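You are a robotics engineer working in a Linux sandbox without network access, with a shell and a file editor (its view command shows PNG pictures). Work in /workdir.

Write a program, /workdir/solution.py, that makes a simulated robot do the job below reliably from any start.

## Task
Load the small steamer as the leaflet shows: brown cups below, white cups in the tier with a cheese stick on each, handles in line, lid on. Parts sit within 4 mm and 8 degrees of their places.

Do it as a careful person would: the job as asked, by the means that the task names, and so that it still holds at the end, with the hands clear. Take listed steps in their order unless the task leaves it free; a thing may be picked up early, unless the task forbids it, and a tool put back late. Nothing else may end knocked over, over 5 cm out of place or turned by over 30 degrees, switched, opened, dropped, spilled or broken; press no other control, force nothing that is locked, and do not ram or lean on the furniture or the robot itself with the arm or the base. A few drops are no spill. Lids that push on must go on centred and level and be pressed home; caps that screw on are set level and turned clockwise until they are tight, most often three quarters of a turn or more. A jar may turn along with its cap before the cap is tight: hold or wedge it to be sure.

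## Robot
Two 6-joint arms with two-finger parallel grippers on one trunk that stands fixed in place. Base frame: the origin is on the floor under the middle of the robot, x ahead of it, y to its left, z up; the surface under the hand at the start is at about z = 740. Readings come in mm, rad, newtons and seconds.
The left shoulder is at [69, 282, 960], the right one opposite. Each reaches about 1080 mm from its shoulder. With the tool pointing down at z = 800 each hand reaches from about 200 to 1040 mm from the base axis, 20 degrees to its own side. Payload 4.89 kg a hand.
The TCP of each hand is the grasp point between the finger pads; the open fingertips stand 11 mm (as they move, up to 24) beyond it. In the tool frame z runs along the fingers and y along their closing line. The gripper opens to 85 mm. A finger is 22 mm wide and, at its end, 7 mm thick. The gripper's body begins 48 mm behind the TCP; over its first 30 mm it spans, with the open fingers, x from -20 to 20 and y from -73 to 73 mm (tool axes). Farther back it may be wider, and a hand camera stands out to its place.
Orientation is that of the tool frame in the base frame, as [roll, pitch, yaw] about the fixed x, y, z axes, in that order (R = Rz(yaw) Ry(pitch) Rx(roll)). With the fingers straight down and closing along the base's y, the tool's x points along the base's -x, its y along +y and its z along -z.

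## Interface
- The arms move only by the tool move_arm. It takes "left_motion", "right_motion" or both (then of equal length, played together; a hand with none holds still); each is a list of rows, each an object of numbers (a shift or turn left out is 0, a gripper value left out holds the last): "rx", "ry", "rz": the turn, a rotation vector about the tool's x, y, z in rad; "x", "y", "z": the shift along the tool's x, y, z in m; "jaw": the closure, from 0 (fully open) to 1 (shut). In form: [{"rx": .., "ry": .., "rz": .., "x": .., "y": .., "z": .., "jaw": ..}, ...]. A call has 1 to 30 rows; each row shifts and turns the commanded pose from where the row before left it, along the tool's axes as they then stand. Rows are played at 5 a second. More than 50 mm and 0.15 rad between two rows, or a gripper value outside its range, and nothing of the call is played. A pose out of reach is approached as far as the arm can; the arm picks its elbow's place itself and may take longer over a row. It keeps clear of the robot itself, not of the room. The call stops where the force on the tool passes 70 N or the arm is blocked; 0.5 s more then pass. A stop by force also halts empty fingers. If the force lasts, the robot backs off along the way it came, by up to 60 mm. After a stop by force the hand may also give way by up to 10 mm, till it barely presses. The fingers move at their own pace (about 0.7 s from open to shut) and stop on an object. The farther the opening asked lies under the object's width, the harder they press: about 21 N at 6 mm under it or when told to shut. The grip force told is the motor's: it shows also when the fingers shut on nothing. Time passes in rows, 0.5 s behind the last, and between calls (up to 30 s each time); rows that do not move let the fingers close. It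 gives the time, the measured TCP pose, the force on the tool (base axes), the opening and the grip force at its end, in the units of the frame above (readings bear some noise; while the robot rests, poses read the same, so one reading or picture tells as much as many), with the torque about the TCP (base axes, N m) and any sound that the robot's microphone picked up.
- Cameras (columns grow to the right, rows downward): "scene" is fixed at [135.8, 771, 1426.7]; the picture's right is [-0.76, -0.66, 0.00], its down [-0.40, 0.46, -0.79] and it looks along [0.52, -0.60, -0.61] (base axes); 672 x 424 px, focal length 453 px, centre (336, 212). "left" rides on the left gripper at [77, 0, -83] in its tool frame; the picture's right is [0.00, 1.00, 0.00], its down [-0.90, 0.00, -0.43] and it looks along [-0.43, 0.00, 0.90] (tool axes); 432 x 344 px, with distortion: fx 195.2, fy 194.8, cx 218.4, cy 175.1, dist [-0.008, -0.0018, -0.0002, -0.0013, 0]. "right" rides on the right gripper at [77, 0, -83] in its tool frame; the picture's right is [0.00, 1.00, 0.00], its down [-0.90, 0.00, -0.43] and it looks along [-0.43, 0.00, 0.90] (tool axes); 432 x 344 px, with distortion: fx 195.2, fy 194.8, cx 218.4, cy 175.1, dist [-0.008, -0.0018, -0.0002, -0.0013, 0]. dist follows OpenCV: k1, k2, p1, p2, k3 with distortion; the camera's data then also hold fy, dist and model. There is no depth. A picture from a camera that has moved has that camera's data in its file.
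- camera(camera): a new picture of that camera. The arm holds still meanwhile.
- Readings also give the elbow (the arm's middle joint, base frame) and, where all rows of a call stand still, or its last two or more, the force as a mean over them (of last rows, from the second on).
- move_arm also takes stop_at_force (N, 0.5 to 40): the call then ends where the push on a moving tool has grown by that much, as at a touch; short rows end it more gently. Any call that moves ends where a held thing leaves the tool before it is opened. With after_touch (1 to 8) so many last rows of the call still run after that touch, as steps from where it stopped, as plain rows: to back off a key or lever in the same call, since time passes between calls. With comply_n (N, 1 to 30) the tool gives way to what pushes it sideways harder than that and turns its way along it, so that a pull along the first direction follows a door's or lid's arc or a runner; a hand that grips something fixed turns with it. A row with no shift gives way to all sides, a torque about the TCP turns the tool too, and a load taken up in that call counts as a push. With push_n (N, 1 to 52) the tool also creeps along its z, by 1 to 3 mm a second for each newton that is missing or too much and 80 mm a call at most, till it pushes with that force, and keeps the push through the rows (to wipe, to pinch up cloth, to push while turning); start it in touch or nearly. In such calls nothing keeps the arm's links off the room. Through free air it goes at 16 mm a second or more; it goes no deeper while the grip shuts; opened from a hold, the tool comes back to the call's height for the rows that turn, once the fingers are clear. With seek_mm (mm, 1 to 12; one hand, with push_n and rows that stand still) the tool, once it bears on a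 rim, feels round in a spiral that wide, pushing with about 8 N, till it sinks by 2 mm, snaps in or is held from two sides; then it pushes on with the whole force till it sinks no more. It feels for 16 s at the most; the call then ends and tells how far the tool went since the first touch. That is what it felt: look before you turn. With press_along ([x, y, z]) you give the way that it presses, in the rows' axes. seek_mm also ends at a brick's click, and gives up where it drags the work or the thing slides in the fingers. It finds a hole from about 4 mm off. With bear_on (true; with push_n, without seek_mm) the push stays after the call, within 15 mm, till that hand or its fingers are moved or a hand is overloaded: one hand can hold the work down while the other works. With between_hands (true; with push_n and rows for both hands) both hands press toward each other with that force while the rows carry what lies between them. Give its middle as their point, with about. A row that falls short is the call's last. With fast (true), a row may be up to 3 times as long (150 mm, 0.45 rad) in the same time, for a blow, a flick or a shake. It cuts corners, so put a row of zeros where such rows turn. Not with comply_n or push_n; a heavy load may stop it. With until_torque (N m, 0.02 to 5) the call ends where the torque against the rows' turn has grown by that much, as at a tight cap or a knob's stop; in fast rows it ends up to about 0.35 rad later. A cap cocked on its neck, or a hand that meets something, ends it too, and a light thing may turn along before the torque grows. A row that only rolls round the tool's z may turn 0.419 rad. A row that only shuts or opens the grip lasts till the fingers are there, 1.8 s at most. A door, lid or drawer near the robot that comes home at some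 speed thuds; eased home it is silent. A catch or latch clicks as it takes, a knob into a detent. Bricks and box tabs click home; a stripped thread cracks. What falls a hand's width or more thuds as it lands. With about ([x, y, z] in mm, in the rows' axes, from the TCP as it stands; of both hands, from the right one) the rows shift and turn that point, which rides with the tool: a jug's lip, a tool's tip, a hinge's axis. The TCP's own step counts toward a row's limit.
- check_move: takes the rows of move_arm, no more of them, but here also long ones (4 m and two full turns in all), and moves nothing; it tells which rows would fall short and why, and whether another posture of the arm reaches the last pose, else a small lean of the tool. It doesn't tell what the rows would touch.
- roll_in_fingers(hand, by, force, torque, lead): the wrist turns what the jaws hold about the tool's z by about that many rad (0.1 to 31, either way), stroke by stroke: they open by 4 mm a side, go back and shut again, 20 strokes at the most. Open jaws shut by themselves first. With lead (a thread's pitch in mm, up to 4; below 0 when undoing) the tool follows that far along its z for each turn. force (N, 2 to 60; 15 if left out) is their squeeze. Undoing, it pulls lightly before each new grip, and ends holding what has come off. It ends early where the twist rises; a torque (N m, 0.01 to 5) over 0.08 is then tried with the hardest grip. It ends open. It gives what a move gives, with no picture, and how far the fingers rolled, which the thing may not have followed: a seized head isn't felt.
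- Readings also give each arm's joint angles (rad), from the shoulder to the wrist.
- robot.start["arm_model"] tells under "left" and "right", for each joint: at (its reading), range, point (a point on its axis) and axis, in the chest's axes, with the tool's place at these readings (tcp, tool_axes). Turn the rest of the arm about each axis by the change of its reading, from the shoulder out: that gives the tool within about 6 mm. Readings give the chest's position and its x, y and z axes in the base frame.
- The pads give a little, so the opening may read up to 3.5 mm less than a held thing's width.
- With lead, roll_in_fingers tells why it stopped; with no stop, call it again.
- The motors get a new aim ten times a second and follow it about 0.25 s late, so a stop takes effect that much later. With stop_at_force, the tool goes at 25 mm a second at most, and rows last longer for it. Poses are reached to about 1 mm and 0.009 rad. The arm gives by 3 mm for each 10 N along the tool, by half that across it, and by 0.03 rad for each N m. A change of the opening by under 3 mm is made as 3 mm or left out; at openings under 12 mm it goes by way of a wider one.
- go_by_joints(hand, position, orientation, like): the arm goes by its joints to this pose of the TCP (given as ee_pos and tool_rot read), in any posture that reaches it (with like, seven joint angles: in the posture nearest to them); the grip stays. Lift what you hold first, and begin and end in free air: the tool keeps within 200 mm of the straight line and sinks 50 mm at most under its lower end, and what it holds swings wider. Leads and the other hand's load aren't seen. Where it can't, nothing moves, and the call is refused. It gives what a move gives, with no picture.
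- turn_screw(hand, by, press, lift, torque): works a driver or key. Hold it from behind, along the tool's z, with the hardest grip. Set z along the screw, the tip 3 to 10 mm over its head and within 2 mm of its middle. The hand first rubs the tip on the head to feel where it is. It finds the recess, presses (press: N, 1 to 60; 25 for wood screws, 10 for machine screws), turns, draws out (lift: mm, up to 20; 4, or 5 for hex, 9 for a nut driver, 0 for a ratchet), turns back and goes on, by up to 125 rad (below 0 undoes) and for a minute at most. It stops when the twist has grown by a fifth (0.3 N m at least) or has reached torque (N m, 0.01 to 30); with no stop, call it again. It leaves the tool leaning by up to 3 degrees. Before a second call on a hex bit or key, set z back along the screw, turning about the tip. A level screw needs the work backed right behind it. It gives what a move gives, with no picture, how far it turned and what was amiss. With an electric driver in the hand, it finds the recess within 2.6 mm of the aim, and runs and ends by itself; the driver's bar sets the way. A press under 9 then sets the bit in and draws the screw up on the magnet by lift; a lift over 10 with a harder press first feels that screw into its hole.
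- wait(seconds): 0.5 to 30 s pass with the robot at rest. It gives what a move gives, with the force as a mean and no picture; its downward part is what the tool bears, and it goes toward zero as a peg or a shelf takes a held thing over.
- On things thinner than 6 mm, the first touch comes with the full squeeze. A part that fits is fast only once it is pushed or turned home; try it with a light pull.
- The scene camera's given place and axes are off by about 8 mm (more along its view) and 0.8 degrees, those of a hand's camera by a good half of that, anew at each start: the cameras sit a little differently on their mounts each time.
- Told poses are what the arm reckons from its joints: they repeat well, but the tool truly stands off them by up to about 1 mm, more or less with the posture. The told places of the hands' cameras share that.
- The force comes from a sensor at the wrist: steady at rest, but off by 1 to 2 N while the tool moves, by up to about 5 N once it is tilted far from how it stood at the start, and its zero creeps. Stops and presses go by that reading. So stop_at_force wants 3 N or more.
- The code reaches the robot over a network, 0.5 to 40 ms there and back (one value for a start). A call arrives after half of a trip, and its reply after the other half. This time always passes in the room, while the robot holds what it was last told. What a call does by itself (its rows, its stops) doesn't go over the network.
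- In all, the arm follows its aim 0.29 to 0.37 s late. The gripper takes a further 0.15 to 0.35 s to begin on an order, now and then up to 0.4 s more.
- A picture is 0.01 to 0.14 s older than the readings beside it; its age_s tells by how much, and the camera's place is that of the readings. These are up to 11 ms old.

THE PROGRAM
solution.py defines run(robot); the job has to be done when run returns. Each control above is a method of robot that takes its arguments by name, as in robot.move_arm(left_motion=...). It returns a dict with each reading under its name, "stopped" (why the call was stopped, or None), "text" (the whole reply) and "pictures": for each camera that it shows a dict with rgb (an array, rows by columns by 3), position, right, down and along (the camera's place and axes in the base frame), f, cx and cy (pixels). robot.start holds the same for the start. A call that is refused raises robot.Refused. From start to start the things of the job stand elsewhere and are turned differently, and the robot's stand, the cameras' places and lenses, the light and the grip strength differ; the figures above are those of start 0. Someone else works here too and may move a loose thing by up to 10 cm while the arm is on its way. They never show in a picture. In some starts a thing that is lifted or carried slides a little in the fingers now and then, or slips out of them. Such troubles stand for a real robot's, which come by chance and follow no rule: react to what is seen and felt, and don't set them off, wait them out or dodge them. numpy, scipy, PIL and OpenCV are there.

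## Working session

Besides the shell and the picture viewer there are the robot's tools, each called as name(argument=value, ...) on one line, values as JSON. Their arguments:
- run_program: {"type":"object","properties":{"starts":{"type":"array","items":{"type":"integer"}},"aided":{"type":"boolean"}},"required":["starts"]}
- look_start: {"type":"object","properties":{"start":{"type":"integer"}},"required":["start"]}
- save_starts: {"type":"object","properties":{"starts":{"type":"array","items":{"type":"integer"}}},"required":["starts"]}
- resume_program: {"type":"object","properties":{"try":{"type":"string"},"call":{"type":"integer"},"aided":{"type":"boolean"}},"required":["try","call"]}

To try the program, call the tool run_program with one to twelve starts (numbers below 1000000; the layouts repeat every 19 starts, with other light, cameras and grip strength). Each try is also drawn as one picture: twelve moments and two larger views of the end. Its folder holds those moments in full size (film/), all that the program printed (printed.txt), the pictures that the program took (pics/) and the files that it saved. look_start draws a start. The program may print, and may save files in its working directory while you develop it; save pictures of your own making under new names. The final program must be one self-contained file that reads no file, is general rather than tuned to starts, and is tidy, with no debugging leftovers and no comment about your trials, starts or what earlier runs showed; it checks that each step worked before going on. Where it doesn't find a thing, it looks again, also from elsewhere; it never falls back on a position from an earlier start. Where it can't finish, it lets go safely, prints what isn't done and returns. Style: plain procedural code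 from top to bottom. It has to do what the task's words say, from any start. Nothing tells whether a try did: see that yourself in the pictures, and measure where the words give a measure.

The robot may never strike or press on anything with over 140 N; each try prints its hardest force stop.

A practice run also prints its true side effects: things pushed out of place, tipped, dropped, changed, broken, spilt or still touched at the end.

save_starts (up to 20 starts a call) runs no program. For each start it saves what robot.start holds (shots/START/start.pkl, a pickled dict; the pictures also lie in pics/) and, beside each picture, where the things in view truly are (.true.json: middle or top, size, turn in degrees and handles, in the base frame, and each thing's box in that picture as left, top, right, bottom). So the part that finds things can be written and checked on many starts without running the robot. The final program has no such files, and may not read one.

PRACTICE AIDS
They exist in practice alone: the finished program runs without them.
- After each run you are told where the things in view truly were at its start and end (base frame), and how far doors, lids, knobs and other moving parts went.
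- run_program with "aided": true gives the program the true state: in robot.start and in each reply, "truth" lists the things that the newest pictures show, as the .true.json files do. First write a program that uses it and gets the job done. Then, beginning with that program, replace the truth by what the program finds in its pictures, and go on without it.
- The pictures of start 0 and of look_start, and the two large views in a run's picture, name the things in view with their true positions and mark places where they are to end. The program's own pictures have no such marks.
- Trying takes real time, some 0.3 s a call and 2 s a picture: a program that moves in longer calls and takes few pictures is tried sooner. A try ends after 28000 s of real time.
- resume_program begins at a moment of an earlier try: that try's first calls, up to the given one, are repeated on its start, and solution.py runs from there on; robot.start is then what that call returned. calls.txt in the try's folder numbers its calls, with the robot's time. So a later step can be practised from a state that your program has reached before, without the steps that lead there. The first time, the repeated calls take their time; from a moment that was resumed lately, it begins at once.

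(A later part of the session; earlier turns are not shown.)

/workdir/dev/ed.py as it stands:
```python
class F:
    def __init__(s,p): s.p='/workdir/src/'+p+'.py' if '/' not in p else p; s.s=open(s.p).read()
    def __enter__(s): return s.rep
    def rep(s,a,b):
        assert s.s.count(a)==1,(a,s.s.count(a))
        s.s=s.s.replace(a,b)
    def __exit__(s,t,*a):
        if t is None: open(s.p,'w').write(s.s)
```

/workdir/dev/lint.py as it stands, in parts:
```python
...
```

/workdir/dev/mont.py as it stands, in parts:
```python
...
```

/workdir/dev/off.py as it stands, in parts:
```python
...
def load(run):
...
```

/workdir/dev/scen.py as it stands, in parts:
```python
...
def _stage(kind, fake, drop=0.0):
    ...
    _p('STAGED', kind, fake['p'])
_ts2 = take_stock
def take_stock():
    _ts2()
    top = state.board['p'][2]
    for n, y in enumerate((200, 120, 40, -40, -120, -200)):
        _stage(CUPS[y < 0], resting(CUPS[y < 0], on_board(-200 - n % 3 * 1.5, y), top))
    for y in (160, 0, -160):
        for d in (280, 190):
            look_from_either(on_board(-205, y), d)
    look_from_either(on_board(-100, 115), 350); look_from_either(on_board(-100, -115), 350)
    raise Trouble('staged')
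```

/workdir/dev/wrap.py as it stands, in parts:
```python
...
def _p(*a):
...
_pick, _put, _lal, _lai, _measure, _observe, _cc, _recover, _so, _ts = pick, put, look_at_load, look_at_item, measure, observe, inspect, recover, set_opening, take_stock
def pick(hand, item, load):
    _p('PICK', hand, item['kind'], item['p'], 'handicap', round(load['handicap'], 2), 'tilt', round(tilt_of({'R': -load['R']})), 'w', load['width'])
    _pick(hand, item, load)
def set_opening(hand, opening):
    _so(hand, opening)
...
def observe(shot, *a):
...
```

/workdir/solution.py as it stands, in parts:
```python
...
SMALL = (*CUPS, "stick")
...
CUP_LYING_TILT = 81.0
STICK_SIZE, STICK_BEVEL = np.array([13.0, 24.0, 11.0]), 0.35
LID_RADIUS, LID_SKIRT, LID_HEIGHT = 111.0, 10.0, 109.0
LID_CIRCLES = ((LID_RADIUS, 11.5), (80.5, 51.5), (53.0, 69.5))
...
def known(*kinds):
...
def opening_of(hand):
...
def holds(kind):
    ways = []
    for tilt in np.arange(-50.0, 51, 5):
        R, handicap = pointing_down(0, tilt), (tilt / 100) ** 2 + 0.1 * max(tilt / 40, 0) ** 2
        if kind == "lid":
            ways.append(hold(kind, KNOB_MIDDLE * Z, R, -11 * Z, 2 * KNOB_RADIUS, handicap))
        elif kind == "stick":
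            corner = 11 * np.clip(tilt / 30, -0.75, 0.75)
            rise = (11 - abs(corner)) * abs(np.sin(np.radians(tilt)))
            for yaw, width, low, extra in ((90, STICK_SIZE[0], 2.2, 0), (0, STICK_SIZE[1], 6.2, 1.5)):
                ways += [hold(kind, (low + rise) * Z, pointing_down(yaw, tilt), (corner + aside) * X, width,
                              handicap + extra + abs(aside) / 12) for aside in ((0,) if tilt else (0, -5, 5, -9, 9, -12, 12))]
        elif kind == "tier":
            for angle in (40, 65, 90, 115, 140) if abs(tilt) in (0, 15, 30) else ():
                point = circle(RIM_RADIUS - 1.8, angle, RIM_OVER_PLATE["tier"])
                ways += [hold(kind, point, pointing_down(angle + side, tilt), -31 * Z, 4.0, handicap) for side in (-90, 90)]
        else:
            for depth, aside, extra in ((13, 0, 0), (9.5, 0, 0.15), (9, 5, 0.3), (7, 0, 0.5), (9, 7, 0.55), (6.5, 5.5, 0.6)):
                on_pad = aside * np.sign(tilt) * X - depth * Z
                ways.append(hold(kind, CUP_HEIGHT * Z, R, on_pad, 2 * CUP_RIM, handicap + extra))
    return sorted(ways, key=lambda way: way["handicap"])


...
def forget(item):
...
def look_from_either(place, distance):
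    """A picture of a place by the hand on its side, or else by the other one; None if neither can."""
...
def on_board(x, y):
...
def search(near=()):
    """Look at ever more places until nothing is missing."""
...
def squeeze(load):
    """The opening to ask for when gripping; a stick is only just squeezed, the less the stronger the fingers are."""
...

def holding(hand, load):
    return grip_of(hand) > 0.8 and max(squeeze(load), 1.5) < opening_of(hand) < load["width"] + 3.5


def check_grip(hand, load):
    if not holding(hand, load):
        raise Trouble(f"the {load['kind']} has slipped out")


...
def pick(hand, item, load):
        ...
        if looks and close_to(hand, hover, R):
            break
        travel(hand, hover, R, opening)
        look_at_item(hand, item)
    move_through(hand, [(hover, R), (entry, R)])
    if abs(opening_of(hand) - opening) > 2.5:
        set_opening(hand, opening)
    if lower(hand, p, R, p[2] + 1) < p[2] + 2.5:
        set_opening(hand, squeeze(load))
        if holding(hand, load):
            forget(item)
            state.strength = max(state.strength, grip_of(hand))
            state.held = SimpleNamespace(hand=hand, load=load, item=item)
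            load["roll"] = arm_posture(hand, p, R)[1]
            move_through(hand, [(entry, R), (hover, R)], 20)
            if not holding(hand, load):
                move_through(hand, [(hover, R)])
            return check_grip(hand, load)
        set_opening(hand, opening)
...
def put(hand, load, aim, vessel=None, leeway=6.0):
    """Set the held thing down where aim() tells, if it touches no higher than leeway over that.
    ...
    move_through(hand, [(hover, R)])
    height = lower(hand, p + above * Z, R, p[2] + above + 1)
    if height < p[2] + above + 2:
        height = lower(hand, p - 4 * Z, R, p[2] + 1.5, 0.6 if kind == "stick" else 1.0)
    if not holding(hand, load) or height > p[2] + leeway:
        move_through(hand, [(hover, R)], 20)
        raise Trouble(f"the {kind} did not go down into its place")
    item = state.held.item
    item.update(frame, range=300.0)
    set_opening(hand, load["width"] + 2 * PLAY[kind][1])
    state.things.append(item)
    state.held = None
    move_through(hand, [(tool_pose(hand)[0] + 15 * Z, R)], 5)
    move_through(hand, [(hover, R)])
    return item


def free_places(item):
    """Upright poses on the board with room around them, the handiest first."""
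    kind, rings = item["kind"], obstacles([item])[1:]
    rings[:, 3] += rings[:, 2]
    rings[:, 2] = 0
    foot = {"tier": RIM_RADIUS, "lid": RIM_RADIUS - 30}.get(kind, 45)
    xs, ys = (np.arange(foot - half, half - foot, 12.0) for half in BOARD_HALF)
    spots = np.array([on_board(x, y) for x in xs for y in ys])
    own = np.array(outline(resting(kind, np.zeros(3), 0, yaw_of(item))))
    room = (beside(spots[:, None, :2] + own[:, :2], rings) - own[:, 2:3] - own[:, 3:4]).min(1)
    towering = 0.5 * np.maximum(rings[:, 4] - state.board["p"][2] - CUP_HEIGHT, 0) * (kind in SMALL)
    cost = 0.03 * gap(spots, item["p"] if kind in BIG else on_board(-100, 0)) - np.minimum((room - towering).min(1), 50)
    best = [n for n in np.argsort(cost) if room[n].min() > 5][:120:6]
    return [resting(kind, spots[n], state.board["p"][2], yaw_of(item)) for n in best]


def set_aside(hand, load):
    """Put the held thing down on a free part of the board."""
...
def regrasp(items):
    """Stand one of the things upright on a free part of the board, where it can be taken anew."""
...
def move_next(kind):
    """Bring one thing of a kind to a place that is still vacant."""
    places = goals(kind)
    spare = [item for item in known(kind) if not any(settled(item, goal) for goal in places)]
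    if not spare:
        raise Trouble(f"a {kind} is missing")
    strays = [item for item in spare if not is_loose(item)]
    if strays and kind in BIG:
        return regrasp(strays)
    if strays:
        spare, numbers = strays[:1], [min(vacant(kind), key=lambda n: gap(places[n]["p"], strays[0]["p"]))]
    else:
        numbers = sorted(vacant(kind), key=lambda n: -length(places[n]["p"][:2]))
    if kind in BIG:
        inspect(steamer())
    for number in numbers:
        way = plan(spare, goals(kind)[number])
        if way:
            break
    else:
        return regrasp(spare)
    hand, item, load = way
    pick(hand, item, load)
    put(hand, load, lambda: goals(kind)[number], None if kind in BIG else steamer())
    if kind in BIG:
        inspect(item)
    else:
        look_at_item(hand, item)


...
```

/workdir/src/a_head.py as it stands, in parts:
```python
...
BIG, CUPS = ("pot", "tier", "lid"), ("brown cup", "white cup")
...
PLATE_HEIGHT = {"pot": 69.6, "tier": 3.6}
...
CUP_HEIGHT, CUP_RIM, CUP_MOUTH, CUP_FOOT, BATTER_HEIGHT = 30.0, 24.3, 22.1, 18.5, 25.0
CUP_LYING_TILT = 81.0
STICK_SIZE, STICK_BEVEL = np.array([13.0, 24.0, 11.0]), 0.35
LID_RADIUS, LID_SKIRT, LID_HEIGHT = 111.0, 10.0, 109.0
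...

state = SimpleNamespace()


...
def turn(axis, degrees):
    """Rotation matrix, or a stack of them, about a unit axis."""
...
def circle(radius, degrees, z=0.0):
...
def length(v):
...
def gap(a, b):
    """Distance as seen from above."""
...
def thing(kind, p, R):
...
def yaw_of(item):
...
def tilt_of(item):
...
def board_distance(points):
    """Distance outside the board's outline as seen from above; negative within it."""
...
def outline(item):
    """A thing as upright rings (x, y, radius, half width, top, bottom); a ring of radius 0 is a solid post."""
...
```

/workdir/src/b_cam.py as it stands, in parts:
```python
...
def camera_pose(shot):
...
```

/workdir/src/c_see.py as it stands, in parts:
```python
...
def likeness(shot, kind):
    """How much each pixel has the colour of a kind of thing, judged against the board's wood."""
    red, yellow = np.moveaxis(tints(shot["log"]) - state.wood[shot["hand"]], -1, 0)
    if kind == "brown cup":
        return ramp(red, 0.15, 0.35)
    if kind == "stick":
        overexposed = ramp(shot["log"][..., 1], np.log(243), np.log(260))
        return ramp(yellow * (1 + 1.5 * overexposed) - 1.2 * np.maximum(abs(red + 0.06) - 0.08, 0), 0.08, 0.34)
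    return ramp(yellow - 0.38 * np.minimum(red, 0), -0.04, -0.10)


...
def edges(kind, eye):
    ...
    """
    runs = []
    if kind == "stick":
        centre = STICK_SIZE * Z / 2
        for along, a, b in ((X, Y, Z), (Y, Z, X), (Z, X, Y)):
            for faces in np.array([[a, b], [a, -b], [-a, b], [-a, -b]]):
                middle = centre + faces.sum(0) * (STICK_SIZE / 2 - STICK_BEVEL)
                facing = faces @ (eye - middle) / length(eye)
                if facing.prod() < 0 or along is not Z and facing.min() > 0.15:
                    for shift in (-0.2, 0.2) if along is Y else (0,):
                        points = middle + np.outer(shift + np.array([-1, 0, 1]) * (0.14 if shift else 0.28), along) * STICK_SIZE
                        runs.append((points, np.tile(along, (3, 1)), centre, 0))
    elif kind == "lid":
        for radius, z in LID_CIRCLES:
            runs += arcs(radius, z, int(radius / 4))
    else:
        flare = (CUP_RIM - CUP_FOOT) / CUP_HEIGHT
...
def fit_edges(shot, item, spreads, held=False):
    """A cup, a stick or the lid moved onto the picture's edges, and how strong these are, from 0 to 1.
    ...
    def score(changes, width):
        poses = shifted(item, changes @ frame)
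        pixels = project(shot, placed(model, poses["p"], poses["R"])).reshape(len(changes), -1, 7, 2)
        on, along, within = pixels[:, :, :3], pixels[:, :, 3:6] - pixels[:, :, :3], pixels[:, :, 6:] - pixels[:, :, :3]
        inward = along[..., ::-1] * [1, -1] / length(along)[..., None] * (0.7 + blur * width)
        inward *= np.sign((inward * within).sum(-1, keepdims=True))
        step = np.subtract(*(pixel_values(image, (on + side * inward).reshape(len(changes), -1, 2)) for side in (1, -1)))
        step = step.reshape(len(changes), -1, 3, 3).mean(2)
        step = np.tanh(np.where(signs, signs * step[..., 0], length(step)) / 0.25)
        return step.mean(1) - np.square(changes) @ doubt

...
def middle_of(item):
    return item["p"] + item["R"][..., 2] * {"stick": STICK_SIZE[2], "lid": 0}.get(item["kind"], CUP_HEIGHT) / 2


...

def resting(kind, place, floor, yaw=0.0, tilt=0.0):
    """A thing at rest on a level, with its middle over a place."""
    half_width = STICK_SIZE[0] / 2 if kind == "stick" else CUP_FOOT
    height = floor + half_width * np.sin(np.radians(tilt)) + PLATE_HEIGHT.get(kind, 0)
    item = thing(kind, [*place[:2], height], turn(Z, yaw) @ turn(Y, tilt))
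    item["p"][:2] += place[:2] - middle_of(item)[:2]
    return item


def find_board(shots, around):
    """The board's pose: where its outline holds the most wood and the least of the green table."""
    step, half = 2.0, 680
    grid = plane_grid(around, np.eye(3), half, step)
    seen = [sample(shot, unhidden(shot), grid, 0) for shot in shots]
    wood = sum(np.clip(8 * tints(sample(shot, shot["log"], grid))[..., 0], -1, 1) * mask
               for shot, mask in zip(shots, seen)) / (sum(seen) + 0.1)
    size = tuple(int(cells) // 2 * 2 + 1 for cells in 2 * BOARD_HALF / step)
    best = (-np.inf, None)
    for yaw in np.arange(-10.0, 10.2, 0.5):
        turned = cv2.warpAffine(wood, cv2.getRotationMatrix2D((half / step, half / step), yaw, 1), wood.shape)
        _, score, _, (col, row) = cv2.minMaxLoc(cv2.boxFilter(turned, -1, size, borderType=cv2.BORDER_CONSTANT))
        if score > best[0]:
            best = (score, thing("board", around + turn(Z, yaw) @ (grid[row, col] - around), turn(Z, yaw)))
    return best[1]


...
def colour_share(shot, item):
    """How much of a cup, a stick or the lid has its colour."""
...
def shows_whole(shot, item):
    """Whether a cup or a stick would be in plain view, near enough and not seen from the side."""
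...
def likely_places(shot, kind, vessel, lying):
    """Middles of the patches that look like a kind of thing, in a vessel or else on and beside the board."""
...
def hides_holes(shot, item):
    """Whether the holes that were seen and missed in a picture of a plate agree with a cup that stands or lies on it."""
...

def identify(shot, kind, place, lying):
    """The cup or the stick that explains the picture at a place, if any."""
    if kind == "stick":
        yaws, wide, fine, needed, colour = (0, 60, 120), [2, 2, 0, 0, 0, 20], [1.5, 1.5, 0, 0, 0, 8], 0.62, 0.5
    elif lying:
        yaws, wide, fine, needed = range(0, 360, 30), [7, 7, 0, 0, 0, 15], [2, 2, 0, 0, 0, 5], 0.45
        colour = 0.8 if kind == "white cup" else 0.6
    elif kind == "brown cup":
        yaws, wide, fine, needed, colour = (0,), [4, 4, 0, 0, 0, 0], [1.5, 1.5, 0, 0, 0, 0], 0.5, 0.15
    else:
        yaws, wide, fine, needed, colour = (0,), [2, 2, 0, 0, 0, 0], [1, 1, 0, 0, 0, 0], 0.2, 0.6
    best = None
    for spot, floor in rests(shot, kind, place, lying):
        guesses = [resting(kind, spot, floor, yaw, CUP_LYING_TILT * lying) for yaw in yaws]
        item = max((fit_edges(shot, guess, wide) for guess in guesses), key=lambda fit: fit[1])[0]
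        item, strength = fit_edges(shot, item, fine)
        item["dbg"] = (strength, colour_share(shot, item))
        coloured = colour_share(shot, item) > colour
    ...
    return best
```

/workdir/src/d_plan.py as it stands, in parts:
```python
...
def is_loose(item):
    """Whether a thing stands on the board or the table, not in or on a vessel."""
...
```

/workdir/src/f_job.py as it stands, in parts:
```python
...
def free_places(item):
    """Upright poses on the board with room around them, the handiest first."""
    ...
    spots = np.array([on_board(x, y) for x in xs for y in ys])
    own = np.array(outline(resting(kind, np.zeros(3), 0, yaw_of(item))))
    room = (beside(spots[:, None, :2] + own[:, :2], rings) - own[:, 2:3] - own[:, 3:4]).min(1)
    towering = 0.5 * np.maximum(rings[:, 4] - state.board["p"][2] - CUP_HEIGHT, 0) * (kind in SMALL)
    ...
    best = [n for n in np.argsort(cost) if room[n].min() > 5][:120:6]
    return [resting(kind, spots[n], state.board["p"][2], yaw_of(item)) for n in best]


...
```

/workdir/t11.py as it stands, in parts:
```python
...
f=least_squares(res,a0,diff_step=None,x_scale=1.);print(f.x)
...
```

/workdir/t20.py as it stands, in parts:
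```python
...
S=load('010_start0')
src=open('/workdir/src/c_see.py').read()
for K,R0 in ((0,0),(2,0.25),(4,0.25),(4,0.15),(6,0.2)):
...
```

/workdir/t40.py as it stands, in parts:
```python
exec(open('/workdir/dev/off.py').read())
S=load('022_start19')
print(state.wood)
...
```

```bash
cd /workdir && python3 - <<'E'
import sys,re; sys.path.insert(0,'dev')
from ed import F
s=open('src/c_see.py').read()
a=s.index('def resting('); b=s.index('def find_board(')
s=s[:a]+'''def resting(kind, place, floor, R):
    """A thing with the axes R at rest on a level, with its middle over a place."""
    middle = middle_of(thing(kind, 0 * Z, R))
    if kind == "stick":
        rise = abs(R[2]) @ STICK_SIZE / 2 - middle[2]
    else:
        rise = CUP_FOOT * length(R[2, :2]) + PLATE_HEIGHT.get(kind, 0)
    return thing(kind, [*(place[:2] - middle[:2]), floor + rise], R)


'''+s[b:]
a=s.index('def identify(')
s=s[:a]+'''def ways_to_rest(shot, kind, place, lying):
    """How a small thing that is seen at a place may be resting: lists of poses, each with spreads and a handicap.

    A stick may be on any of its faces, and a thing that has tipped off the board may lean on its edge.
    """
    if kind == "stick":
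        faces = (np.eye(3), turn(Y, 90), turn(Y, 90) @ turn(Z, 90))
        yaws, spreads = (120, 180, 240), [2, 2, 0, 0, 0, 20]
    elif lying:
        faces, yaws, spreads = [turn(Y, CUP_LYING_TILT)], range(0, 360, 30), [7, 7, 0, 0, 0, 15]
    else:
        faces, yaws, spreads = [np.eye(3)], [0], [4, 4, 0, 0, 0, 0] if kind == "brown cup" else [2, 2, 0, 0, 0, 0]
    ways = [([resting(kind, spot, floor, turn(Z, yaw) @ face) for yaw in yaws], spreads, ODD_REST * (face is not faces[0]))
            for spot, floor in rests(shot, kind, place, lying) for face in faces]
    if 0 < board_distance(place) < 30:
        outward = state.board["R"] @ circle(1.0, 90 * np.argmax(board_distance(place + circle(5, [0, 90, 180, 270]))))
        spot = place + (LEANING_OFFSET - board_distance(place)) * outward
        axes = turn(np.cross(Z, outward), LEANING_TILT) @ turn(Z, range(0, 180 if kind == "stick" else 1, 30))
        ways.append(([resting(kind, spot, state.table, R) for R in axes], [3, 3, 0, 4, 4, 12 * (kind == "stick")], ODD_REST))
    return ways


def identify(shot, kind, place, lying):
    """The cup or the stick that explains the picture at a place, if any."""
    needed, colour = EVIDENCE[kind][lying]
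    best = None
    state.fits = []
    for guesses, spreads, handicap in ways_to_rest(shot, kind, place, lying):
        item = max((fit_edges(shot, guess, spreads) for guess in guesses), key=lambda fit: fit[1])[0]
        item, strength = fit_edges(shot, item, np.minimum(np.multiply(spreads, 0.45), [2, 2, 0, 2, 2, 8]))
        item["dbg"] = (strength, colour_share(shot, item))
        state.fits.append(item)
        strength -= handicap
        coloured = colour_share(shot, item) > colour
        if strength > needed and coloured and (kind != "white cup" or is_loose(item) or hides_holes(shot, item)):
            best, needed = dict(item, strength=strength, range=length(item["p"] - camera_pose(shot)[0])), strength
    return best
'''
open('src/c_see.py','w').write(s)
with F('a_head') as rep:
    rep('''CUP_LYING_TILT = 81.0
''','''CUP_LYING_TILT, LEANING_TILT, LEANING_OFFSET = 81.0, 35.0, 11.5
''')
    rep('''state = SimpleNamespace()
''','''# The least edge strength and share of its colour that a small thing must show: upright, and lying.
EVIDENCE = {"brown cup": ((0.5, 0.15), (0.45, 0.6)), "white cup": ((0.2, 0.6), (0.45, 0.8)), "stick": ((0.62, 0.5),) * 2}
ODD_REST = 0.05

state = SimpleNamespace()
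''')
with F('f_job') as rep:
    rep('''    own = np.array(outline(resting(kind, np.zeros(3), 0, yaw_of(item))))
''','''    R = turn(Z, yaw_of(item)) @ turn(Y, 30 * (kind == "stick" and abs(item["R"][2, 0]) > 0.9))
    own = np.array(outline(resting(kind, np.zeros(3), 0, R)))
''')
    rep('''state.board["p"][2], yaw_of(item)) for n in best]''','''state.board["p"][2], R) for n in best]''')
E
sed -i 's/on_board(-200 - n % 3 \* 1.5, y), top))/on_board(-200 - n % 3 * 1.5, y), top, np.eye(3)))/' dev/scen.py
cat > t48.py <<'E'
# family strengths at true odd things
exec(open('/workdir/dev/off.py').read())
for run in sys.argv[1:]:
    S=load(run); print(run)
    for s in S[-8:]:
        state.mount=s['mount']; state.things=[t for t in s['things'] if t['kind'] in BIG]
        for kind in ['stick'] if '024' in run else CUPS:
            T=[t for t in s['truth'] if kind.split()[0] in t['name'] and t['tilt']>5]
            for t in T:
                c=np.array(t['centre'])
                if not shows_whole(s,resting(kind,c,740,np.eye(3))): continue
                out=''
                for lying in (False,True)[:1+(kind!='stick')]:
                    pl=[p for p in likely_places(s,kind,None,lying) if gap(p,c)<30]
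                    if not pl: out+=' | no place'; continue
                    it=identify(s,kind,pl[0],lying)
                    out+=' | '+' '.join(f"{f['dbg'][0]:.2f}" for f in state.fits)+(f" -> tilt {tilt_of(it):.0f} c{it['dbg'][1]:.1f} err {(middle_of(it)-c).round(0)}" if it else ' -> none')
                print(s['id'],kind[:5],int(length(c-camera_pose(s)[0])),f"y{c[1]:.0f} z{c[2]:.0f} t{t['tilt']}",out)
E
python3 t48.py 024_start1 024_start10 025_start2 025_start15 | cut -c1-190
```

```text
024_start1
23 stick 352 y-13 z751 t36  | 0.87 0.88 0.64 0.90 -> tilt 0 c1.0 err [-1. -4. -6.]
23 stick 325 y43 z746 t90  | 0.91 0.91 0.90 0.79 -> tilt 0 c1.0 err [-0. -0. -1.]
23 stick 286 y173 z746 t90  | 0.90 0.89 0.78 0.83 -> tilt 0 c1.0 err [-1. -0. -1.]
24 stick 234 y43 z746 t90  | 0.89 0.91 0.92 0.70 -> tilt 0 c1.0 err [ 1. -1. -1.]
24 stick 178 y173 z746 t90  | 0.91 0.89 0.78 0.80 -> tilt 0 c1.0 err [ 1. -1. -1.]
25 stick 297 y-13 z751 t36  | 0.91 0.88 0.66 0.92 -> tilt 0 c1.0 err [-2. -1. -6.]
25 stick 289 y43 z746 t90  | 0.89 0.90 0.76 0.76 -> tilt 0 c0.9 err [-0.  1. -1.]
25 stick 300 y173 z746 t90  | 0.91 0.92 0.87 0.88 -> tilt 0 c1.0 err [ 1.  2. -1.]
26 stick 194 y-13 z751 t36  | 0.82 0.80 0.55 0.91 -> tilt 34 c1.0 err [-1.  1.  0.]
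26 stick 179 y43 z746 t90  | 0.91 0.92 0.82 0.72 -> tilt 0 c1.0 err [-0.  1. -1.]
26 stick 197 y173 z746 t90  | 0.92 0.93 0.93 0.84 -> tilt 0 c1.0 err [ 1.  2. -1.]
27 stick 282 y-13 z751 t36  | 0.88 0.86 0.73 0.90 -> tilt 0 c1.0 err [-1.  1. -6.]
27 stick 297 y43 z746 t90  | 0.92 0.92 0.84 0.82 -> tilt 0 c1.0 err [ 1.  1. -1.]
27 stick 356 y173 z746 t90  | 0.91 0.92 0.91 0.88 -> tilt 0 c1.0 err [ 2.  1. -1.]
28 stick 173 y-13 z751 t36  | 0.87 0.83 0.52 0.90 -> tilt 0 c1.0 err [ 0.  2. -6.]
28 stick 195 y43 z746 t90  | 0.92 0.93 0.93 0.73 -> tilt 0 c1.0 err [ 2.  2. -1.]
29 stick 420 y-13 z751 t36  | 0.85 0.85 0.71 0.89 -> tilt 0 c1.0 err [-2. -3. -6.]
29 stick 400 y43 z746 t90  | 0.93 0.92 0.82 0.85 -> tilt 0 c0.9 err [-1.  0. -1.]
29 stick 369 y173 z746 t90  | 0.91 0.91 0.70 0.87 -> tilt 0 c1.0 err [-1.  1. -1.]
30 stick 365 y-13 z751 t36  | 0.88 0.80 0.77 0.90 -> tilt 0 c1.0 err [-1.  2. -6.]
30 stick 379 y43 z746 t90  | 0.94 0.94 0.80 0.86 -> tilt 0 c1.0 err [ 1.  2. -1.]
30 stick 427 y173 z746 t90  | 0.94 0.92 0.91 0.94 0.93 0.92 0.91 -> tilt 0 c1.0 err [ 2.  3. -1.]
024_start10
24 stick 282 y231 z752 t90  | 0.71 0.70 0.92 0.71 -> tilt 90 c1.0 err [-0.  0. -0.]
24 stick 350 y-11 z752 t39  | 0.85 0.87 0.70 0.87 -> tilt 0 c1.0 err [-1. -6. -7.]
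24 stick 287 y172 z746 t90  | 0.88 0.89 0.78 0.82 -> tilt 0 c1.0 err [-0. -1. -1.]
25 stick 173 y231 z752 t90  | 0.68 0.58 0.93 0.64 -> tilt 90 c1.0 err [ 0.  1. -0.]
25 stick 178 y172 z746 t90  | 0.90 0.92 0.81 0.73 -> tilt 0 c1.0 err [ 0. -1. -1.]
26 stick 319 y231 z752 t90  | 0.85 0.89 0.94 0.85 -> tilt 90 c1.0 err [-1.  1. -0.]
26 stick 291 y-11 z752 t39  | 0.92 0.90 0.60 0.92 -> tilt 0 c1.0 err [ 1. -2. -7.]
26 stick 300 y172 z746 t90  | 0.94 0.93 0.90 0.89 -> tilt 0 c1.0 err [-1.  0. -1.]
26 stick 319 y-72 z746 t90  | 0.94 0.94 0.93 0.89 -> tilt 0 c1.0 err [ 1. -1. -1.]
27 stick 230 y231 z752 t90  | 0.82 0.93 0.87 0.67 -> tilt 90 c1.0 err [-1.  8. -6.]
27 stick 191 y-11 z752 t39  | 0.81 0.80 0.58 0.91 -> tilt 36 c1.0 err [ 0. -0. -1.]
27 stick 201 y172 z746 t90  | 0.94 0.94 0.94 0.85 -> tilt 0 c1.0 err [-1.  1. -1.]
27 stick 230 y-72 z746 t90  | 0.88 0.94 0.94 0.79 -> tilt 90 c1.0 err [1. 5. 6.]
28 stick 281 y-11 z752 t39  | 0.89 0.88 0.71 0.88 -> tilt 0 c1.0 err [-0.  1. -7.]
28 stick 358 y172 z746 t90  | 0.94 0.94 0.94 0.90 -> tilt 0 c1.0 err [-1.  2. -1.]
28 stick 286 y-72 z746 t90  | 0.91 0.91 0.82 0.87 -> tilt 0 c0.9 err [ 0. -1. -1.]
29 stick 173 y-11 z752 t39  | 0.88 0.78 0.65 0.91 -> tilt 0 c1.0 err [-0.  1. -7.]
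29 stick 178 y-72 z746 t90  | 0.92 0.92 0.82 0.86 -> tilt 0 c1.0 err [ 1. -1. -1.]
30 stick 363 y231 z752 t90  | 0.78 0.76 0.92 0.86 -> tilt 90 c1.0 err [ 0. -0. -0.]
30 stick 416 y-11 z752 t39  | 0.85 0.84 0.74 0.88 -> tilt 0 c1.0 err [-1. -5. -7.]
30 stick 368 y172 z746 t90  | 0.91 0.92 0.59 0.85 -> tilt 0 c0.9 err [-0. -1. -1.]
31 stick 353 y-11 z752 t39  | 0.90 0.88 0.80 0.89 -> tilt 0 c1.0 err [-1. -0. -7.]
31 stick 421 y172 z746 t90  | 0.95 0.95 0.94 0.90 -> tilt 0 c1.0 err [-1.  1. -1.]
31 stick 357 y-72 z746 t90  | 0.93 0.93 0.78 0.90 -> tilt 0 c0.9 err [ 1. -0. -1.]
025_start2
24 brown 272 y63 z762 t31  | 0.55 0.90 -> tilt 30 c0.8 err [ 0. -0.  2.] | 0.83 0.90 -> tilt 30 c0.8 err [ 0. -0.  2.]
24 brown 272 y138 z762 t34  | 0.62 0.92 -> tilt 33 c0.8 err [ 1. -0.  1.] | 0.82 0.88 0.92 -> tilt 81 c1.0 err [-3. -2. 11.]
25 brown 184 y63 z762 t31  | 0.53 0.90 -> tilt 29 c0.8 err [-0.  0.  2.] | 0.75 0.90 -> tilt 29 c0.8 err [-0.  0.  2.]
25 brown 184 y138 z762 t34  | 0.57 0.92 -> tilt 33 c0.9 err [ 0. -0.  1.] | 0.67 0.79 0.92 -> tilt 33 c0.9 err [0. 0. 1.]
26 brown 295 y63 z762 t31  | 0.64 0.85 -> tilt 32 c0.9 err [-0.  1.  1.] | 0.85 0.85 -> tilt 81 c1.0 err [-6.  5. -1.]
26 brown 332 y138 z762 t34  | 0.53 0.52 0.87 -> tilt 34 c0.9 err [-0.  2.  1.] | 0.78 0.74 0.87 -> tilt 35 c0.9 err [-0.  2.  1.]
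26 white 298 y-178 z762 t32  | no place | 0.52 0.59 -> tilt 30 c1.0 err [-0.  2.  2.]
26 white 340 y-259 z762 t31  | no place | 0.56 0.57 -> tilt 81 c1.0 err [-16. -17.  -1.]
27 brown 216 y63 z762 t31  | 0.46 0.82 -> tilt 31 c0.9 err [0. 0. 1.] | 0.66 0.67 0.82 -> tilt 31 c0.9 err [0. 0. 1.]
27 white 217 y-178 z762 t32  | no place | 0.54 0.55 0.68 -> tilt 30 c1.0 err [0. 1. 2.]
28 white 274 y-178 z762 t32  | no place | 0.52 0.50 -> tilt 81 c1.0 err [-5.  6. -1.]
28 white 274 y-259 z762 t31  | no place | 0.51 0.51 -> tilt 81 c1.0 err [-5. -2. -1.]
29 white 185 y-178 z762 t32  | no place | 0.49 0.47 0.59 -> tilt 29 c1.0 err [1. 0. 2.]
29 white 185 y-259 z762 t31  | 0.17 0.61 -> tilt 29 c1.0 err [0. 0. 2.] | 0.50 0.45 0.61 -> tilt 29 c1.0 err [0. 0. 2.]
30 brown 353 y63 z762 t31  | 0.54 0.48 0.91 -> tilt 33 c0.9 err [2. 0. 1.] | 0.81 0.76 0.91 -> tilt 33 c0.9 err [2. 0. 1.]
30 brown 360 y138 z762 t34  | 0.53 0.53 0.92 -> tilt 36 c0.9 err [3. 0. 1.] | 0.79 0.78 0.92 -> tilt 36 c0.9 err [3. 0. 1.]
31 white 362 y-178 z762 t32  | no place | 0.41 0.44 0.48 -> none
31 white 372 y-259 z762 t31  | no place | 0.47 0.46 0.45 -> none
025_start15
24 brown 296 y165 z762 t33  | 0.57 0.86 -> tilt 31 c0.8 err [-1.  1.  1.] | 0.77 0.86 -> tilt 34 c0.9 err [-1.  1.  1.]
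24 brown 271 y326 z762 t35  | 0.56 0.87 -> tilt 38 c0.9 err [-0.  1.  0.] | 0.77 0.87 -> tilt 38 c0.9 err [-0.  1.  0.]
24 white 338 y85 z761 t81  | no place | 0.69 0.11 -> tilt 81 c1.0 err [-1.  0. -0.]
25 brown 218 y165 z762 t33  | 0.44 0.88 -> tilt 31 c0.8 err [-1.  2.  1.] | 0.72 0.88 -> tilt 31 c0.8 err [-1.  2.  1.]
25 brown 183 y326 z762 t35  | 0.52 0.86 -> tilt 33 c0.9 err [-1.  1.  1.] | 0.75 0.86 -> tilt 33 c0.9 err [-1.  1.  1.]
26 brown 271 y165 z762 t33  | 0.54 0.82 -> tilt 34 c0.9 err [-1. -1.  1.] | 0.76 0.82 -> tilt 35 c0.9 err [-1. -1.  1.]
26 white 292 y8 z761 t80  | no place | 0.61 0.10 -> tilt 81 c1.0 err [-0. -1. -0.]
26 white 271 y85 z761 t81  | no place | 0.59 0.10 -> none
27 brown 185 y165 z762 t33  | 0.53 0.83 -> tilt 30 c0.9 err [-0. -1.  2.] | 0.73 0.83 -> tilt 31 c0.9 err [-0. -1.  2.]
27 white 186 y85 z761 t81  | no place | 0.47 0.07 -> none
28 brown 337 y165 z762 t33  | 0.45 0.79 -> tilt 34 c0.8 err [-1. -2.  1.] | 0.66 0.79 -> tilt 36 c0.9 err [-0. -2.  1.]
28 white 275 y8 z761 t80  | no place | 0.50 0.07 -> tilt 81 c1.0 err [-0. -1. -0.]
28 white 298 y85 z761 t81  | no place | 0.46 0.11 -> none
29 white 186 y8 z761 t80  | no place | 0.57 0.10 -> tilt 81 c1.0 err [-0. -1. -0.]
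29 white 218 y85 z761 t81  | no place | 0.40 0.08 -> none
30 brown 360 y165 z762 t33  | 0.53 0.87 -> tilt 35 c0.9 err [-1.  1.  1.] | 0.76 0.71 0.87 -> tilt 35 c0.9 err [-1.  1.  1.]
30 brown 361 y326 z762 t35  | 0.54 0.52 0.91 -> tilt 38 c0.9 err [-1.  1.  1.] | 0.79 0.78 0.91 -> tilt 37 c0.9 err [-1.  1.  1.]
30 white 391 y85 z761 t81  | no place | 0.69 0.17 -> tilt 81 c1.0 err [-1.  0. -0.]
31 brown 384 y165 z762 t33  | 0.53 0.82 -> tilt 36 c0.9 err [-1. -2.  1.] | 0.71 0.70 0.82 -> tilt 36 c0.9 err [-1. -2.  1.]
31 white 348 y8 z761 t80  | no place | 0.66 0.14 -> tilt 81 c1.0 err [-1. -1. -0.]
31 white 360 y85 z761 t81  | no place | 0.65 0.17 -> tilt 81 c1.0 err [-1. -1. -0.]
```

```bash
cd /workdir && cat > t49.py <<'E'
# discrimination of stick faces with other edge scores
exec(open('/workdir/dev/off.py').read())
src=open('/workdir/src/c_see.py').read()
SC=float(os.environ.get('SC',1)); HW=float(os.environ.get('HW',.7)); STICK_BEVEL=float(os.environ.get('BV',.35))
src=src.replace('length(step)) / 0.25)','length(step)) / SC) * SC / 0.25').replace('(0.7 + blur * width)','(HW + blur * width)')
if os.environ.get('LIN'): src=src.replace('''    if kind == "brown cup":
        image[..., 0] +=''','''    if kind == "stick":
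        return np.exp(shot["log"]) / 150
    if kind == "brown cup":
        image[..., 0] +=''')
if os.environ.get('ALL'): src=src.replace('along is not Z and facing.min() > 0.15','facing.min() > 0.15')
if os.environ.get('SIL'): src=src.replace(' or along is not Z and facing.min() > 0.15','')
exec(src)
res={k:[] for k in('flat','side','end','lean')}
for run in ['024_start1','024_start10','022_start19','022_start20','022_start24','022_start27']:
    S=load(run)
    for s in (S[-14:] if '024' in run else [s for s in S if s['tag'].startswith('look_at_item<pick') and 'white cup' in s['done']]):
        state.mount=s['mount']; state.things=[t for t in s['things'] if t['kind'] in BIG]
        places=None
        for t in s['truth']:
            c=np.array(t['centre'])
            if 'stick' not in t['name'] or c[2]>770 or length(c-camera_pose(s)[0])>240 or not shows_whole(s,resting('stick',c,c[2]-5,np.eye(3))): continue
            cls='flat' if t['tilt'] in(0,180) else 'lean' if t['tilt']<60 else 'end' if c[2]>750 else 'side'
            places=places or likely_places(s,'stick',None,False)
            pl=[p for p in places if gap(p,c)<20]
            if not pl: continue
            identify(s,'stick',pl[0],False); f=[x['dbg'][0] for x in state.fits]
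            n=len(f)//3; F=np.append(np.max(np.reshape(f[:3*n],(n,3)),0),f[3*n:] or [0])
            k=list(res).index(cls); res[cls].append(F[k]/np.delete(F,k).max())
for k,v in res.items(): print(' ',k,len(v),np.sort(v)[:9].round(2),'med',np.median(v).round(2))
E
for e in "SC=1" "SC=1 LIN=1" "SC=1 SIL=1" "SC=1 SIL=1 LIN=1"; do (echo "$e"; env OMP_NUM_THREADS=1 $e python3 t49.py) > "o_$(echo $e | tr -d ' =')" 2>&1 & done; wait; cat o_*; rm o_*
```

```text
SC=1
  flat 12 [0.94 0.98 1.14 1.17 1.2  1.23 1.24 1.24 1.24] med 1.24
  side 12 [0.95 0.96 0.97 0.98 0.99 0.99 1.   1.02 1.02] med 1.0
  end 3 [0.94 1.13 1.64] med 1.13
  lean 4 [1.09 1.1  1.29 1.33] med 1.19
SC=1 LIN=1
  flat 12 [1.02 1.02 1.03 1.08 1.09 1.16 1.18 1.24 1.24] med 1.17
  side 12 [0.81 0.84 0.92 0.92 0.93 0.99 1.01 1.03 1.06] med 1.0
  end 3 [1.08 1.19 1.24] med 1.19
  lean 4 [1.17 1.23 1.36 1.39] med 1.3
SC=1 SIL=1
  flat 12 [0.88 0.9  0.99 1.04 1.04 1.07 1.09 1.09 1.12] med 1.08
  side 12 [0.95 0.97 0.98 0.99 0.99 0.99 1.   1.04 1.05] med 1.0
  end 3 [0.95 1.19 1.64] med 1.19
  lean 4 [1.17 1.17 1.18 1.3 ] med 1.18
SC=1 SIL=1 LIN=1
  flat 12 [0.95 0.95 0.96 0.97 0.98 0.98 1.   1.04 1.04] med 0.99
  side 12 [0.73 0.92 0.93 1.01 1.02 1.02 1.06 1.1  1.11] med 1.04
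  end 3 [1.08 1.3  1.3 ] med 1.3
  lean 4 [1.23 1.3  1.31 1.36] med 1.31
```

```bash
cd /workdir && python3 - <<'E'
import sys,re; sys.path.insert(0,'dev')
from ed import F
s=open('src/c_see.py').read()
a=s.index('def ways_to_rest('); b=s.index('def identify(')
s=s[:a]+'''def ways_to_rest(shot, kind, place, lying):
    """How a small thing that is seen at a place may be resting: lists of poses, each with spreads and a handicap.

    A stick may stand on its end, and a thing that has tipped off the board may lean on its edge.
    """
    if kind == "stick":
        faces, yaws = [(np.eye(3), 0), (turn(Y, 90) @ turn(Z, 90), 0.08)], (120, 180, 240)
        spreads = [2, 2, 0, 0, 0, 20]
    elif lying:
        faces, yaws, spreads = [(turn(Y, CUP_LYING_TILT), 0)], range(0, 360, 30), [7, 7, 0, 0, 0, 15]
    else:
        faces, yaws, spreads = [(np.eye(3), 0)], [0], [4 if kind == "brown cup" else 2] * 2 + [0] * 4
    ways = [([resting(kind, spot, floor, turn(Z, yaw) @ face) for yaw in yaws], spreads, handicap)
            for spot, floor in rests(shot, kind, place, lying) for face, handicap in faces]
    if 2 < board_distance(place) < 30:
        sides = circle(1.0, yaw_of(state.board) + np.arange(0, 360, 90))
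        outward = sides[np.argmax(board_distance(place + sides))]
        spot = place + (LEANING_OFFSET - board_distance(place)) * outward
        axes = turn(np.cross(Z, outward), LEANING_TILT) @ turn(Z, range(0, 180, 30) if kind == "stick" else [0])
        ways.append(([resting(kind, spot, state.table, R) for R in axes], [3, 3, 0, 4, 4, 12 * (kind == "stick")], 0))
    return ways


'''+s[b:]
open('src/c_see.py','w').write(s)
with F('c_see') as rep:
    rep('''        item, strength = fit_edges(shot, item, np.minimum(np.multiply(spreads, 0.45), [2, 2, 0, 2, 2, 8]))
''','''        item, strength = fit_edges(shot, item, np.minimum(np.multiply(spreads, 0.5), [2, 2, 0, 2, 2, 6]))
''')
with F('a_head') as rep:
    rep('ODD_REST = 0.05\n','')
    rep('''STICK_SIZE, STICK_BEVEL = np.array([13.0, 24.0, 11.0]), 0.35
''','''STICK_WIDTH, STICK_LENGTH, STICK_THICKNESS = STICK_SIZE = np.array([13.0, 24.0, 11.0])
STICK_BEVEL = 0.35
''')
with F('d_plan') as rep:
    rep('((90, STICK_SIZE[0], 2.2, 0), (0, STICK_SIZE[1], 6.2, 1.5))','((90, STICK_WIDTH, 2.2, 0), (0, STICK_LENGTH, 6.2, 1.5))')
with F('c_see') as rep:
    rep('{"stick": STICK_SIZE[2], "lid": 0}','{"stick": STICK_THICKNESS, "lid": 0}')
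with F('f_job') as rep:
    rep('''def holding(hand, load):
''','''def grip(hand, load):
    """Close the fingers on a thing. Only they can tell that a stick lies on its narrow side: it is thinner then."""
    set_opening(hand, squeeze(load))
    if load["width"] == STICK_WIDTH and opening_of(hand) < STICK_WIDTH - 0.8:
        load["width"] = STICK_THICKNESS
        set_opening(hand, squeeze(load))


def holding(hand, load):
''')
    rep('''        set_opening(hand, squeeze(load))
        if holding(hand, load):
            forget(item)''','''        grip(hand, load)
        if holding(hand, load):
            forget(item)''')
    rep('''    item.update(frame, range=300.0)
''','''    item.update(frame, range=300.0, on_side=load["width"] == STICK_THICKNESS)
''')
    rep('''    """Upright poses on the board with room around them, the handiest first."""''','''    """Upright poses on the board with room around them, the handiest first; a stick on its side is to roll over."""''')
    rep('''turn(Y, 30 * (kind == "stick" and abs(item["R"][2, 0]) > 0.9))''','''turn(Y, 60 * item.get("on_side", False))''')
    rep('''    strays = [item for item in spare if not is_loose(item)]
    if strays and kind in BIG:
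        return regrasp(strays)
''','''    strays = [item for item in spare if not is_loose(item)]
    tumbled = [item for item in spare if item.get("on_side") or kind == "stick" and board_distance(middle_of(item)) > 3]
    if tumbled or strays and kind in BIG:
        return regrasp(tumbled or strays)
''')
    rep('''    pick(hand, item, load)
    put(hand, load, lambda''','''    pick(hand, item, load)
    if load["width"] == STICK_THICKNESS:
        return set_aside(hand, load)
    put(hand, load, lambda''')
s=open('/workdir/dev/scen.py').read()
i=s.index('_ts2 = take_stock')
s=s[:i]+'''_ts2 = take_stock
def take_stock():
    _ts2()
    top = state.board['p'][2]
    if state.board['p'][0] > 835:
        for y, x, yaw in ((150, -202, 90), (90, -202, 0), (30, -202, 45), (-90, -205, 110), (-150, -201, 170)):
            _stage('stick', resting('stick', on_board(x, y), top, turn(Z, yaw)))
        state.skip = 1
    else:
        for kind, y, x in (('brown cup', 200, -200), ('brown cup', 40, -203), ('white cup', -120, -202.5), ('white cup', -200, -204.5)):
            _stage(kind, resting(kind, on_board(x, y), top, np.eye(3)))
    state.things = [it for it in state.things if not it.get('staged')]
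    for y in (345, 115, -115, -345): observe(look_from_either(on_board(-100, y), 350))
    search()
    _p('FOUND', [len(known(k)) for k in BIG + SMALL])
'''
open('/workdir/dev/scen.py','w').write(s)
E
python3 t48.py 025_start2 025_start15 | grep white | cut -c1-150 | head -12; cat src/*.py dev/wrap.py dev/scen.py > solution.py && python3 dev/lint.py solution.py
```

```text
26 white 298 y-178 z762 t32  | no place | 0.52 0.59 -> tilt 30 c1.0 err [-0.  2.  2.]
26 white 340 y-259 z762 t31  | no place | 0.56 0.57 -> tilt 31 c1.0 err [-1.  2.  2.]
27 white 217 y-178 z762 t32  | no place | 0.54 0.55 0.68 -> tilt 30 c1.0 err [0. 1. 2.]
28 white 274 y-178 z762 t32  | no place | 0.52 0.50 -> tilt 81 c1.0 err [-5.  6. -1.]
28 white 274 y-259 z762 t31  | no place | 0.51 0.52 -> tilt 29 c1.0 err [-1. -0.  2.]
29 white 185 y-178 z762 t32  | no place | 0.49 0.47 0.59 -> tilt 29 c1.0 err [1. 0. 2.]
29 white 185 y-259 z762 t31  | 0.17 0.61 -> tilt 29 c1.0 err [0. 0. 2.] | 0.50 0.45 0.61 -> tilt 29 c1.0 err [0. 0. 2.]
31 white 362 y-178 z762 t32  | no place | 0.43 0.44 0.48 -> tilt 31 c1.0 err [-0.  1.  1.]
31 white 372 y-259 z762 t31  | no place | 0.47 0.46 0.45 -> none
24 white 338 y85 z761 t81  | no place | 0.69 0.11 -> tilt 81 c1.0 err [-1.  0. -0.]
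26 white 292 y8 z761 t80  | no place | 0.61 0.10 -> tilt 81 c1.0 err [-0. -1. -0.]
26 white 271 y85 z761 t81  | no place | 0.59 0.11 -> none
unused: [] lines 1787
```

run_program(starts=[10,2], aided=true)

```text
start 10: the program crashed; ended at 108 s after 42 calls; force stops 0; side effects: none; picture: runs/026_start10/film.png
truly, at the start (base frame, mm): small steamer pot middle [926.0, 78.0, 814.0], turned -90.0 degrees; small steamer tier middle [929.0, 393.0, 785.0], turned -68.0 degrees; small steamer lid middle [929.0, -227.0, 806.0], turned -90.0 degrees; brown batter cup middle [693.0, 292.0, 767.0], turned 153.0 degrees; white batter cup middle [701.0, -167.0, 767.0], turned -90.0 degrees; cheese stick middle [713.0, 162.0, 757.0], turned 123.0 degrees; brown batter cup middle [701.0, 403.0, 767.0], turned -90.0 degrees; white batter cup middle [701.0, -247.0, 767.0], turned -90.0 degrees; cheese stick middle [771.0, 166.0, 757.0], turned 169.0 degrees; brown batter cup middle [701.0, 483.0, 767.0], turned -90.0 degrees; white batter cup middle [706.0, -351.0, 767.0], turned -33.0 degrees; cheese stick middle [667.0, -16.0, 757.0], turned 69.0 degrees; brown batter cup middle [779.0, 323.0, 767.0], turned -90.0 degrees; white batter cup middle [779.0, -167.0, 767.0], turned -90.0 degrees; cheese stick middle [781.0, 75.0, 757.0], turned 84.0 degrees; brown batter cup middle [779.0, 403.0, 767.0], turned -90.0 degrees
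truly, at the end (base frame, mm): small steamer pot middle [926.0, 78.0, 814.0], turned -90.0 degrees; small steamer tier middle [929.0, 393.0, 785.0], turned -68.0 degrees; small steamer lid middle [929.0, -227.0, 806.0], turned -90.0 degrees; brown batter cup middle [693.0, 292.0, 767.0], turned 153.0 degrees; white batter cup middle [701.0, -167.0, 767.0], turned -90.0 degrees; cheese stick middle [713.0, 162.0, 757.0], turned 123.0 degrees; brown batter cup middle [701.0, 403.0, 767.0], turned -90.0 degrees; white batter cup middle [701.0, -247.0, 767.0], turned -90.0 degrees; cheese stick middle [771.0, 166.0, 757.0], turned 169.0 degrees; brown batter cup middle [701.0, 483.0, 767.0], turned -90.0 degrees; white batter cup middle [706.0, -351.0, 767.0], turned -33.0 degrees; cheese stick middle [667.0, -16.0, 757.0], turned 69.0 degrees; brown batter cup middle [779.0, 323.0, 767.0], turned -90.0 degrees; white batter cup middle [779.0, -167.0, 767.0], turned -90.0 degrees; cheese stick middle [781.0, 75.0, 757.0], turned 84.0 degrees; brown batter cup middle [779.0, 403.0, 767.0], turned -90.0 degrees
cpu 21.9
Traceback (most recent call last):
  File "solution.py", line 1736, in run
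    _run(_Spy(robot))
    ~~~~^^^^^^^^^^^^^
  File "solution.py", line 1620, in run
    take_stock()
    ~~~~~~~~~~^^
  File "solution.py", line 1775, in take_stock
    _ts2()
    ~~~~^^
  File "solution.py", line 1720, in take_stock
    _ts()
    ~~~^^
  File "solution.py", line 1585, in take_stock
    observe(shot)
    ~~~~~~~^^^^^^
  File "solution.py", line 1710, in observe
    _observe(shot, *a)
    ~~~~~~~~^^^^^^^^^^
  File "solution.py", line 1220, in observe
    observe_kind(shot, kind, None, kind in tipped)
    ~~~~~~~~~~~~^^^^^^^^^^^^^^^^^^^^^^^^^^^^^^^^^^
  File "solution.py", line 1197, in observe_kind
    found = [item for place, lying in places if (item := identify(shot, kind, place, lying))]
                                                         ~~~~~~~~^^^^^^^^^^^^^^^^^^^^^^^^^^
  File "solution.py", line 945, in identify
    needed, colour = EVIDENCE[kind][lying]
                     ~~~~~~~~~~~~~~^^^^^^^
TypeError: tuple indices must be integers or slices, not numpy.bool

start 2: the program crashed; ended at 117 s after 43 calls; force stops 0; side effects: none; picture: runs/026_start2/film.png
truly, at the start (base frame, mm): small steamer pot middle [873.0, -62.0, 814.0], turned -91.0 degrees; small steamer tier middle [879.0, 252.0, 785.0], turned -69.0 degrees; small steamer lid middle [873.0, -368.0, 806.0], turned -91.0 degrees; brown batter cup middle [650.0, 185.0, 767.0], turned -91.0 degrees; white batter cup middle [633.0, -346.0, 767.0], turned 83.0 degrees; cheese stick middle [665.0, -8.0, 757.0], turned -99.0 degrees; brown batter cup middle [651.0, 265.0, 767.0], turned -91.0 degrees; white batter cup middle [649.0, -231.0, 767.0], turned -7.0 degrees; cheese stick middle [669.0, 125.0, 757.0], turned -15.0 degrees; brown batter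 cup middle [651.0, 345.0, 767.0], turned -91.0 degrees; white batter cup middle [616.0, -477.0, 767.0], turned -145.0 degrees; cheese stick middle [627.0, -24.0, 757.0], turned 148.0 degrees; brown batter cup middle [728.0, 184.0, 767.0], turned -91.0 degrees; white batter cup middle [724.0, -306.0, 767.0], turned -91.0 degrees; cheese stick middle [681.0, -52.0, 757.0], turned 19.0 degrees; brown batter cup middle [729.0, 264.0, 767.0], turned -91.0 degrees
truly, at the end (base frame, mm): small steamer pot middle [873.0, -62.0, 814.0], turned -91.0 degrees; small steamer tier middle [879.0, 252.0, 785.0], turned -69.0 degrees; small steamer lid middle [873.0, -368.0, 806.0], turned -91.0 degrees; brown batter cup middle [650.0, 185.0, 767.0], turned -91.0 degrees; white batter cup middle [633.0, -346.0, 767.0], turned 83.0 degrees; cheese stick middle [665.0, -8.0, 757.0], turned -99.0 degrees; brown batter cup middle [651.0, 265.0, 767.0], turned -91.0 degrees; white batter cup middle [649.0, -231.0, 767.0], turned -7.0 degrees; cheese stick middle [669.0, 125.0, 757.0], turned -15.0 degrees; brown batter cup middle [651.0, 345.0, 767.0], turned -91.0 degrees; white batter cup middle [616.0, -477.0, 767.0], turned -145.0 degrees; cheese stick middle [627.0, -24.0, 757.0], turned 148.0 degrees; brown batter cup middle [728.0, 184.0, 767.0], turned -91.0 degrees; white batter cup middle [724.0, -306.0, 767.0], turned -91.0 degrees; cheese stick middle [681.0, -52.0, 757.0], turned 19.0 degrees; brown batter cup middle [729.0, 264.0, 767.0], turned -91.0 degrees
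cpu 21.8
Traceback (most recent call last):
  File "solution.py", line 1736, in run
    _run(_Spy(robot))
    ~~~~^^^^^^^^^^^^^
  File "solution.py", line 1620, in run
    take_stock()
    ~~~~~~~~~~^^
  File "solution.py", line 1775, in take_stock
    _ts2()
    ~~~~^^
  File "solution.py", line 1720, in take_stock
    _ts()
    ~~~^^
  File "solution.py", line 1585, in take_stock
    observe(shot)
    ~~~~~~~^^^^^^
  File "solution.py", line 1710, in observe
    _observe(shot, *a)
    ~~~~~~~~^^^^^^^^^^
  File "solution.py", line 1220, in observe
    observe_kind(shot, kind, None, kind in tipped)
    ~~~~~~~~~~~~^^^^^^^^^^^^^^^^^^^^^^^^^^^^^^^^^^
  File "solution.py", line 1197, in observe_kind
    found = [item for place, lying in places if (item := identify(shot, kind, place, lying))]
                                                         ~~~~~~~~^^^^^^^^^^^^^^^^^^^^^^^^^^
  File "solution.py", line 945, in identify
    needed, colour = EVIDENCE[kind][lying]
                     ~~~~~~~~~~~~~~^^^^^^^
TypeError: tuple indices must be integers or slices, not numpy.bool
```

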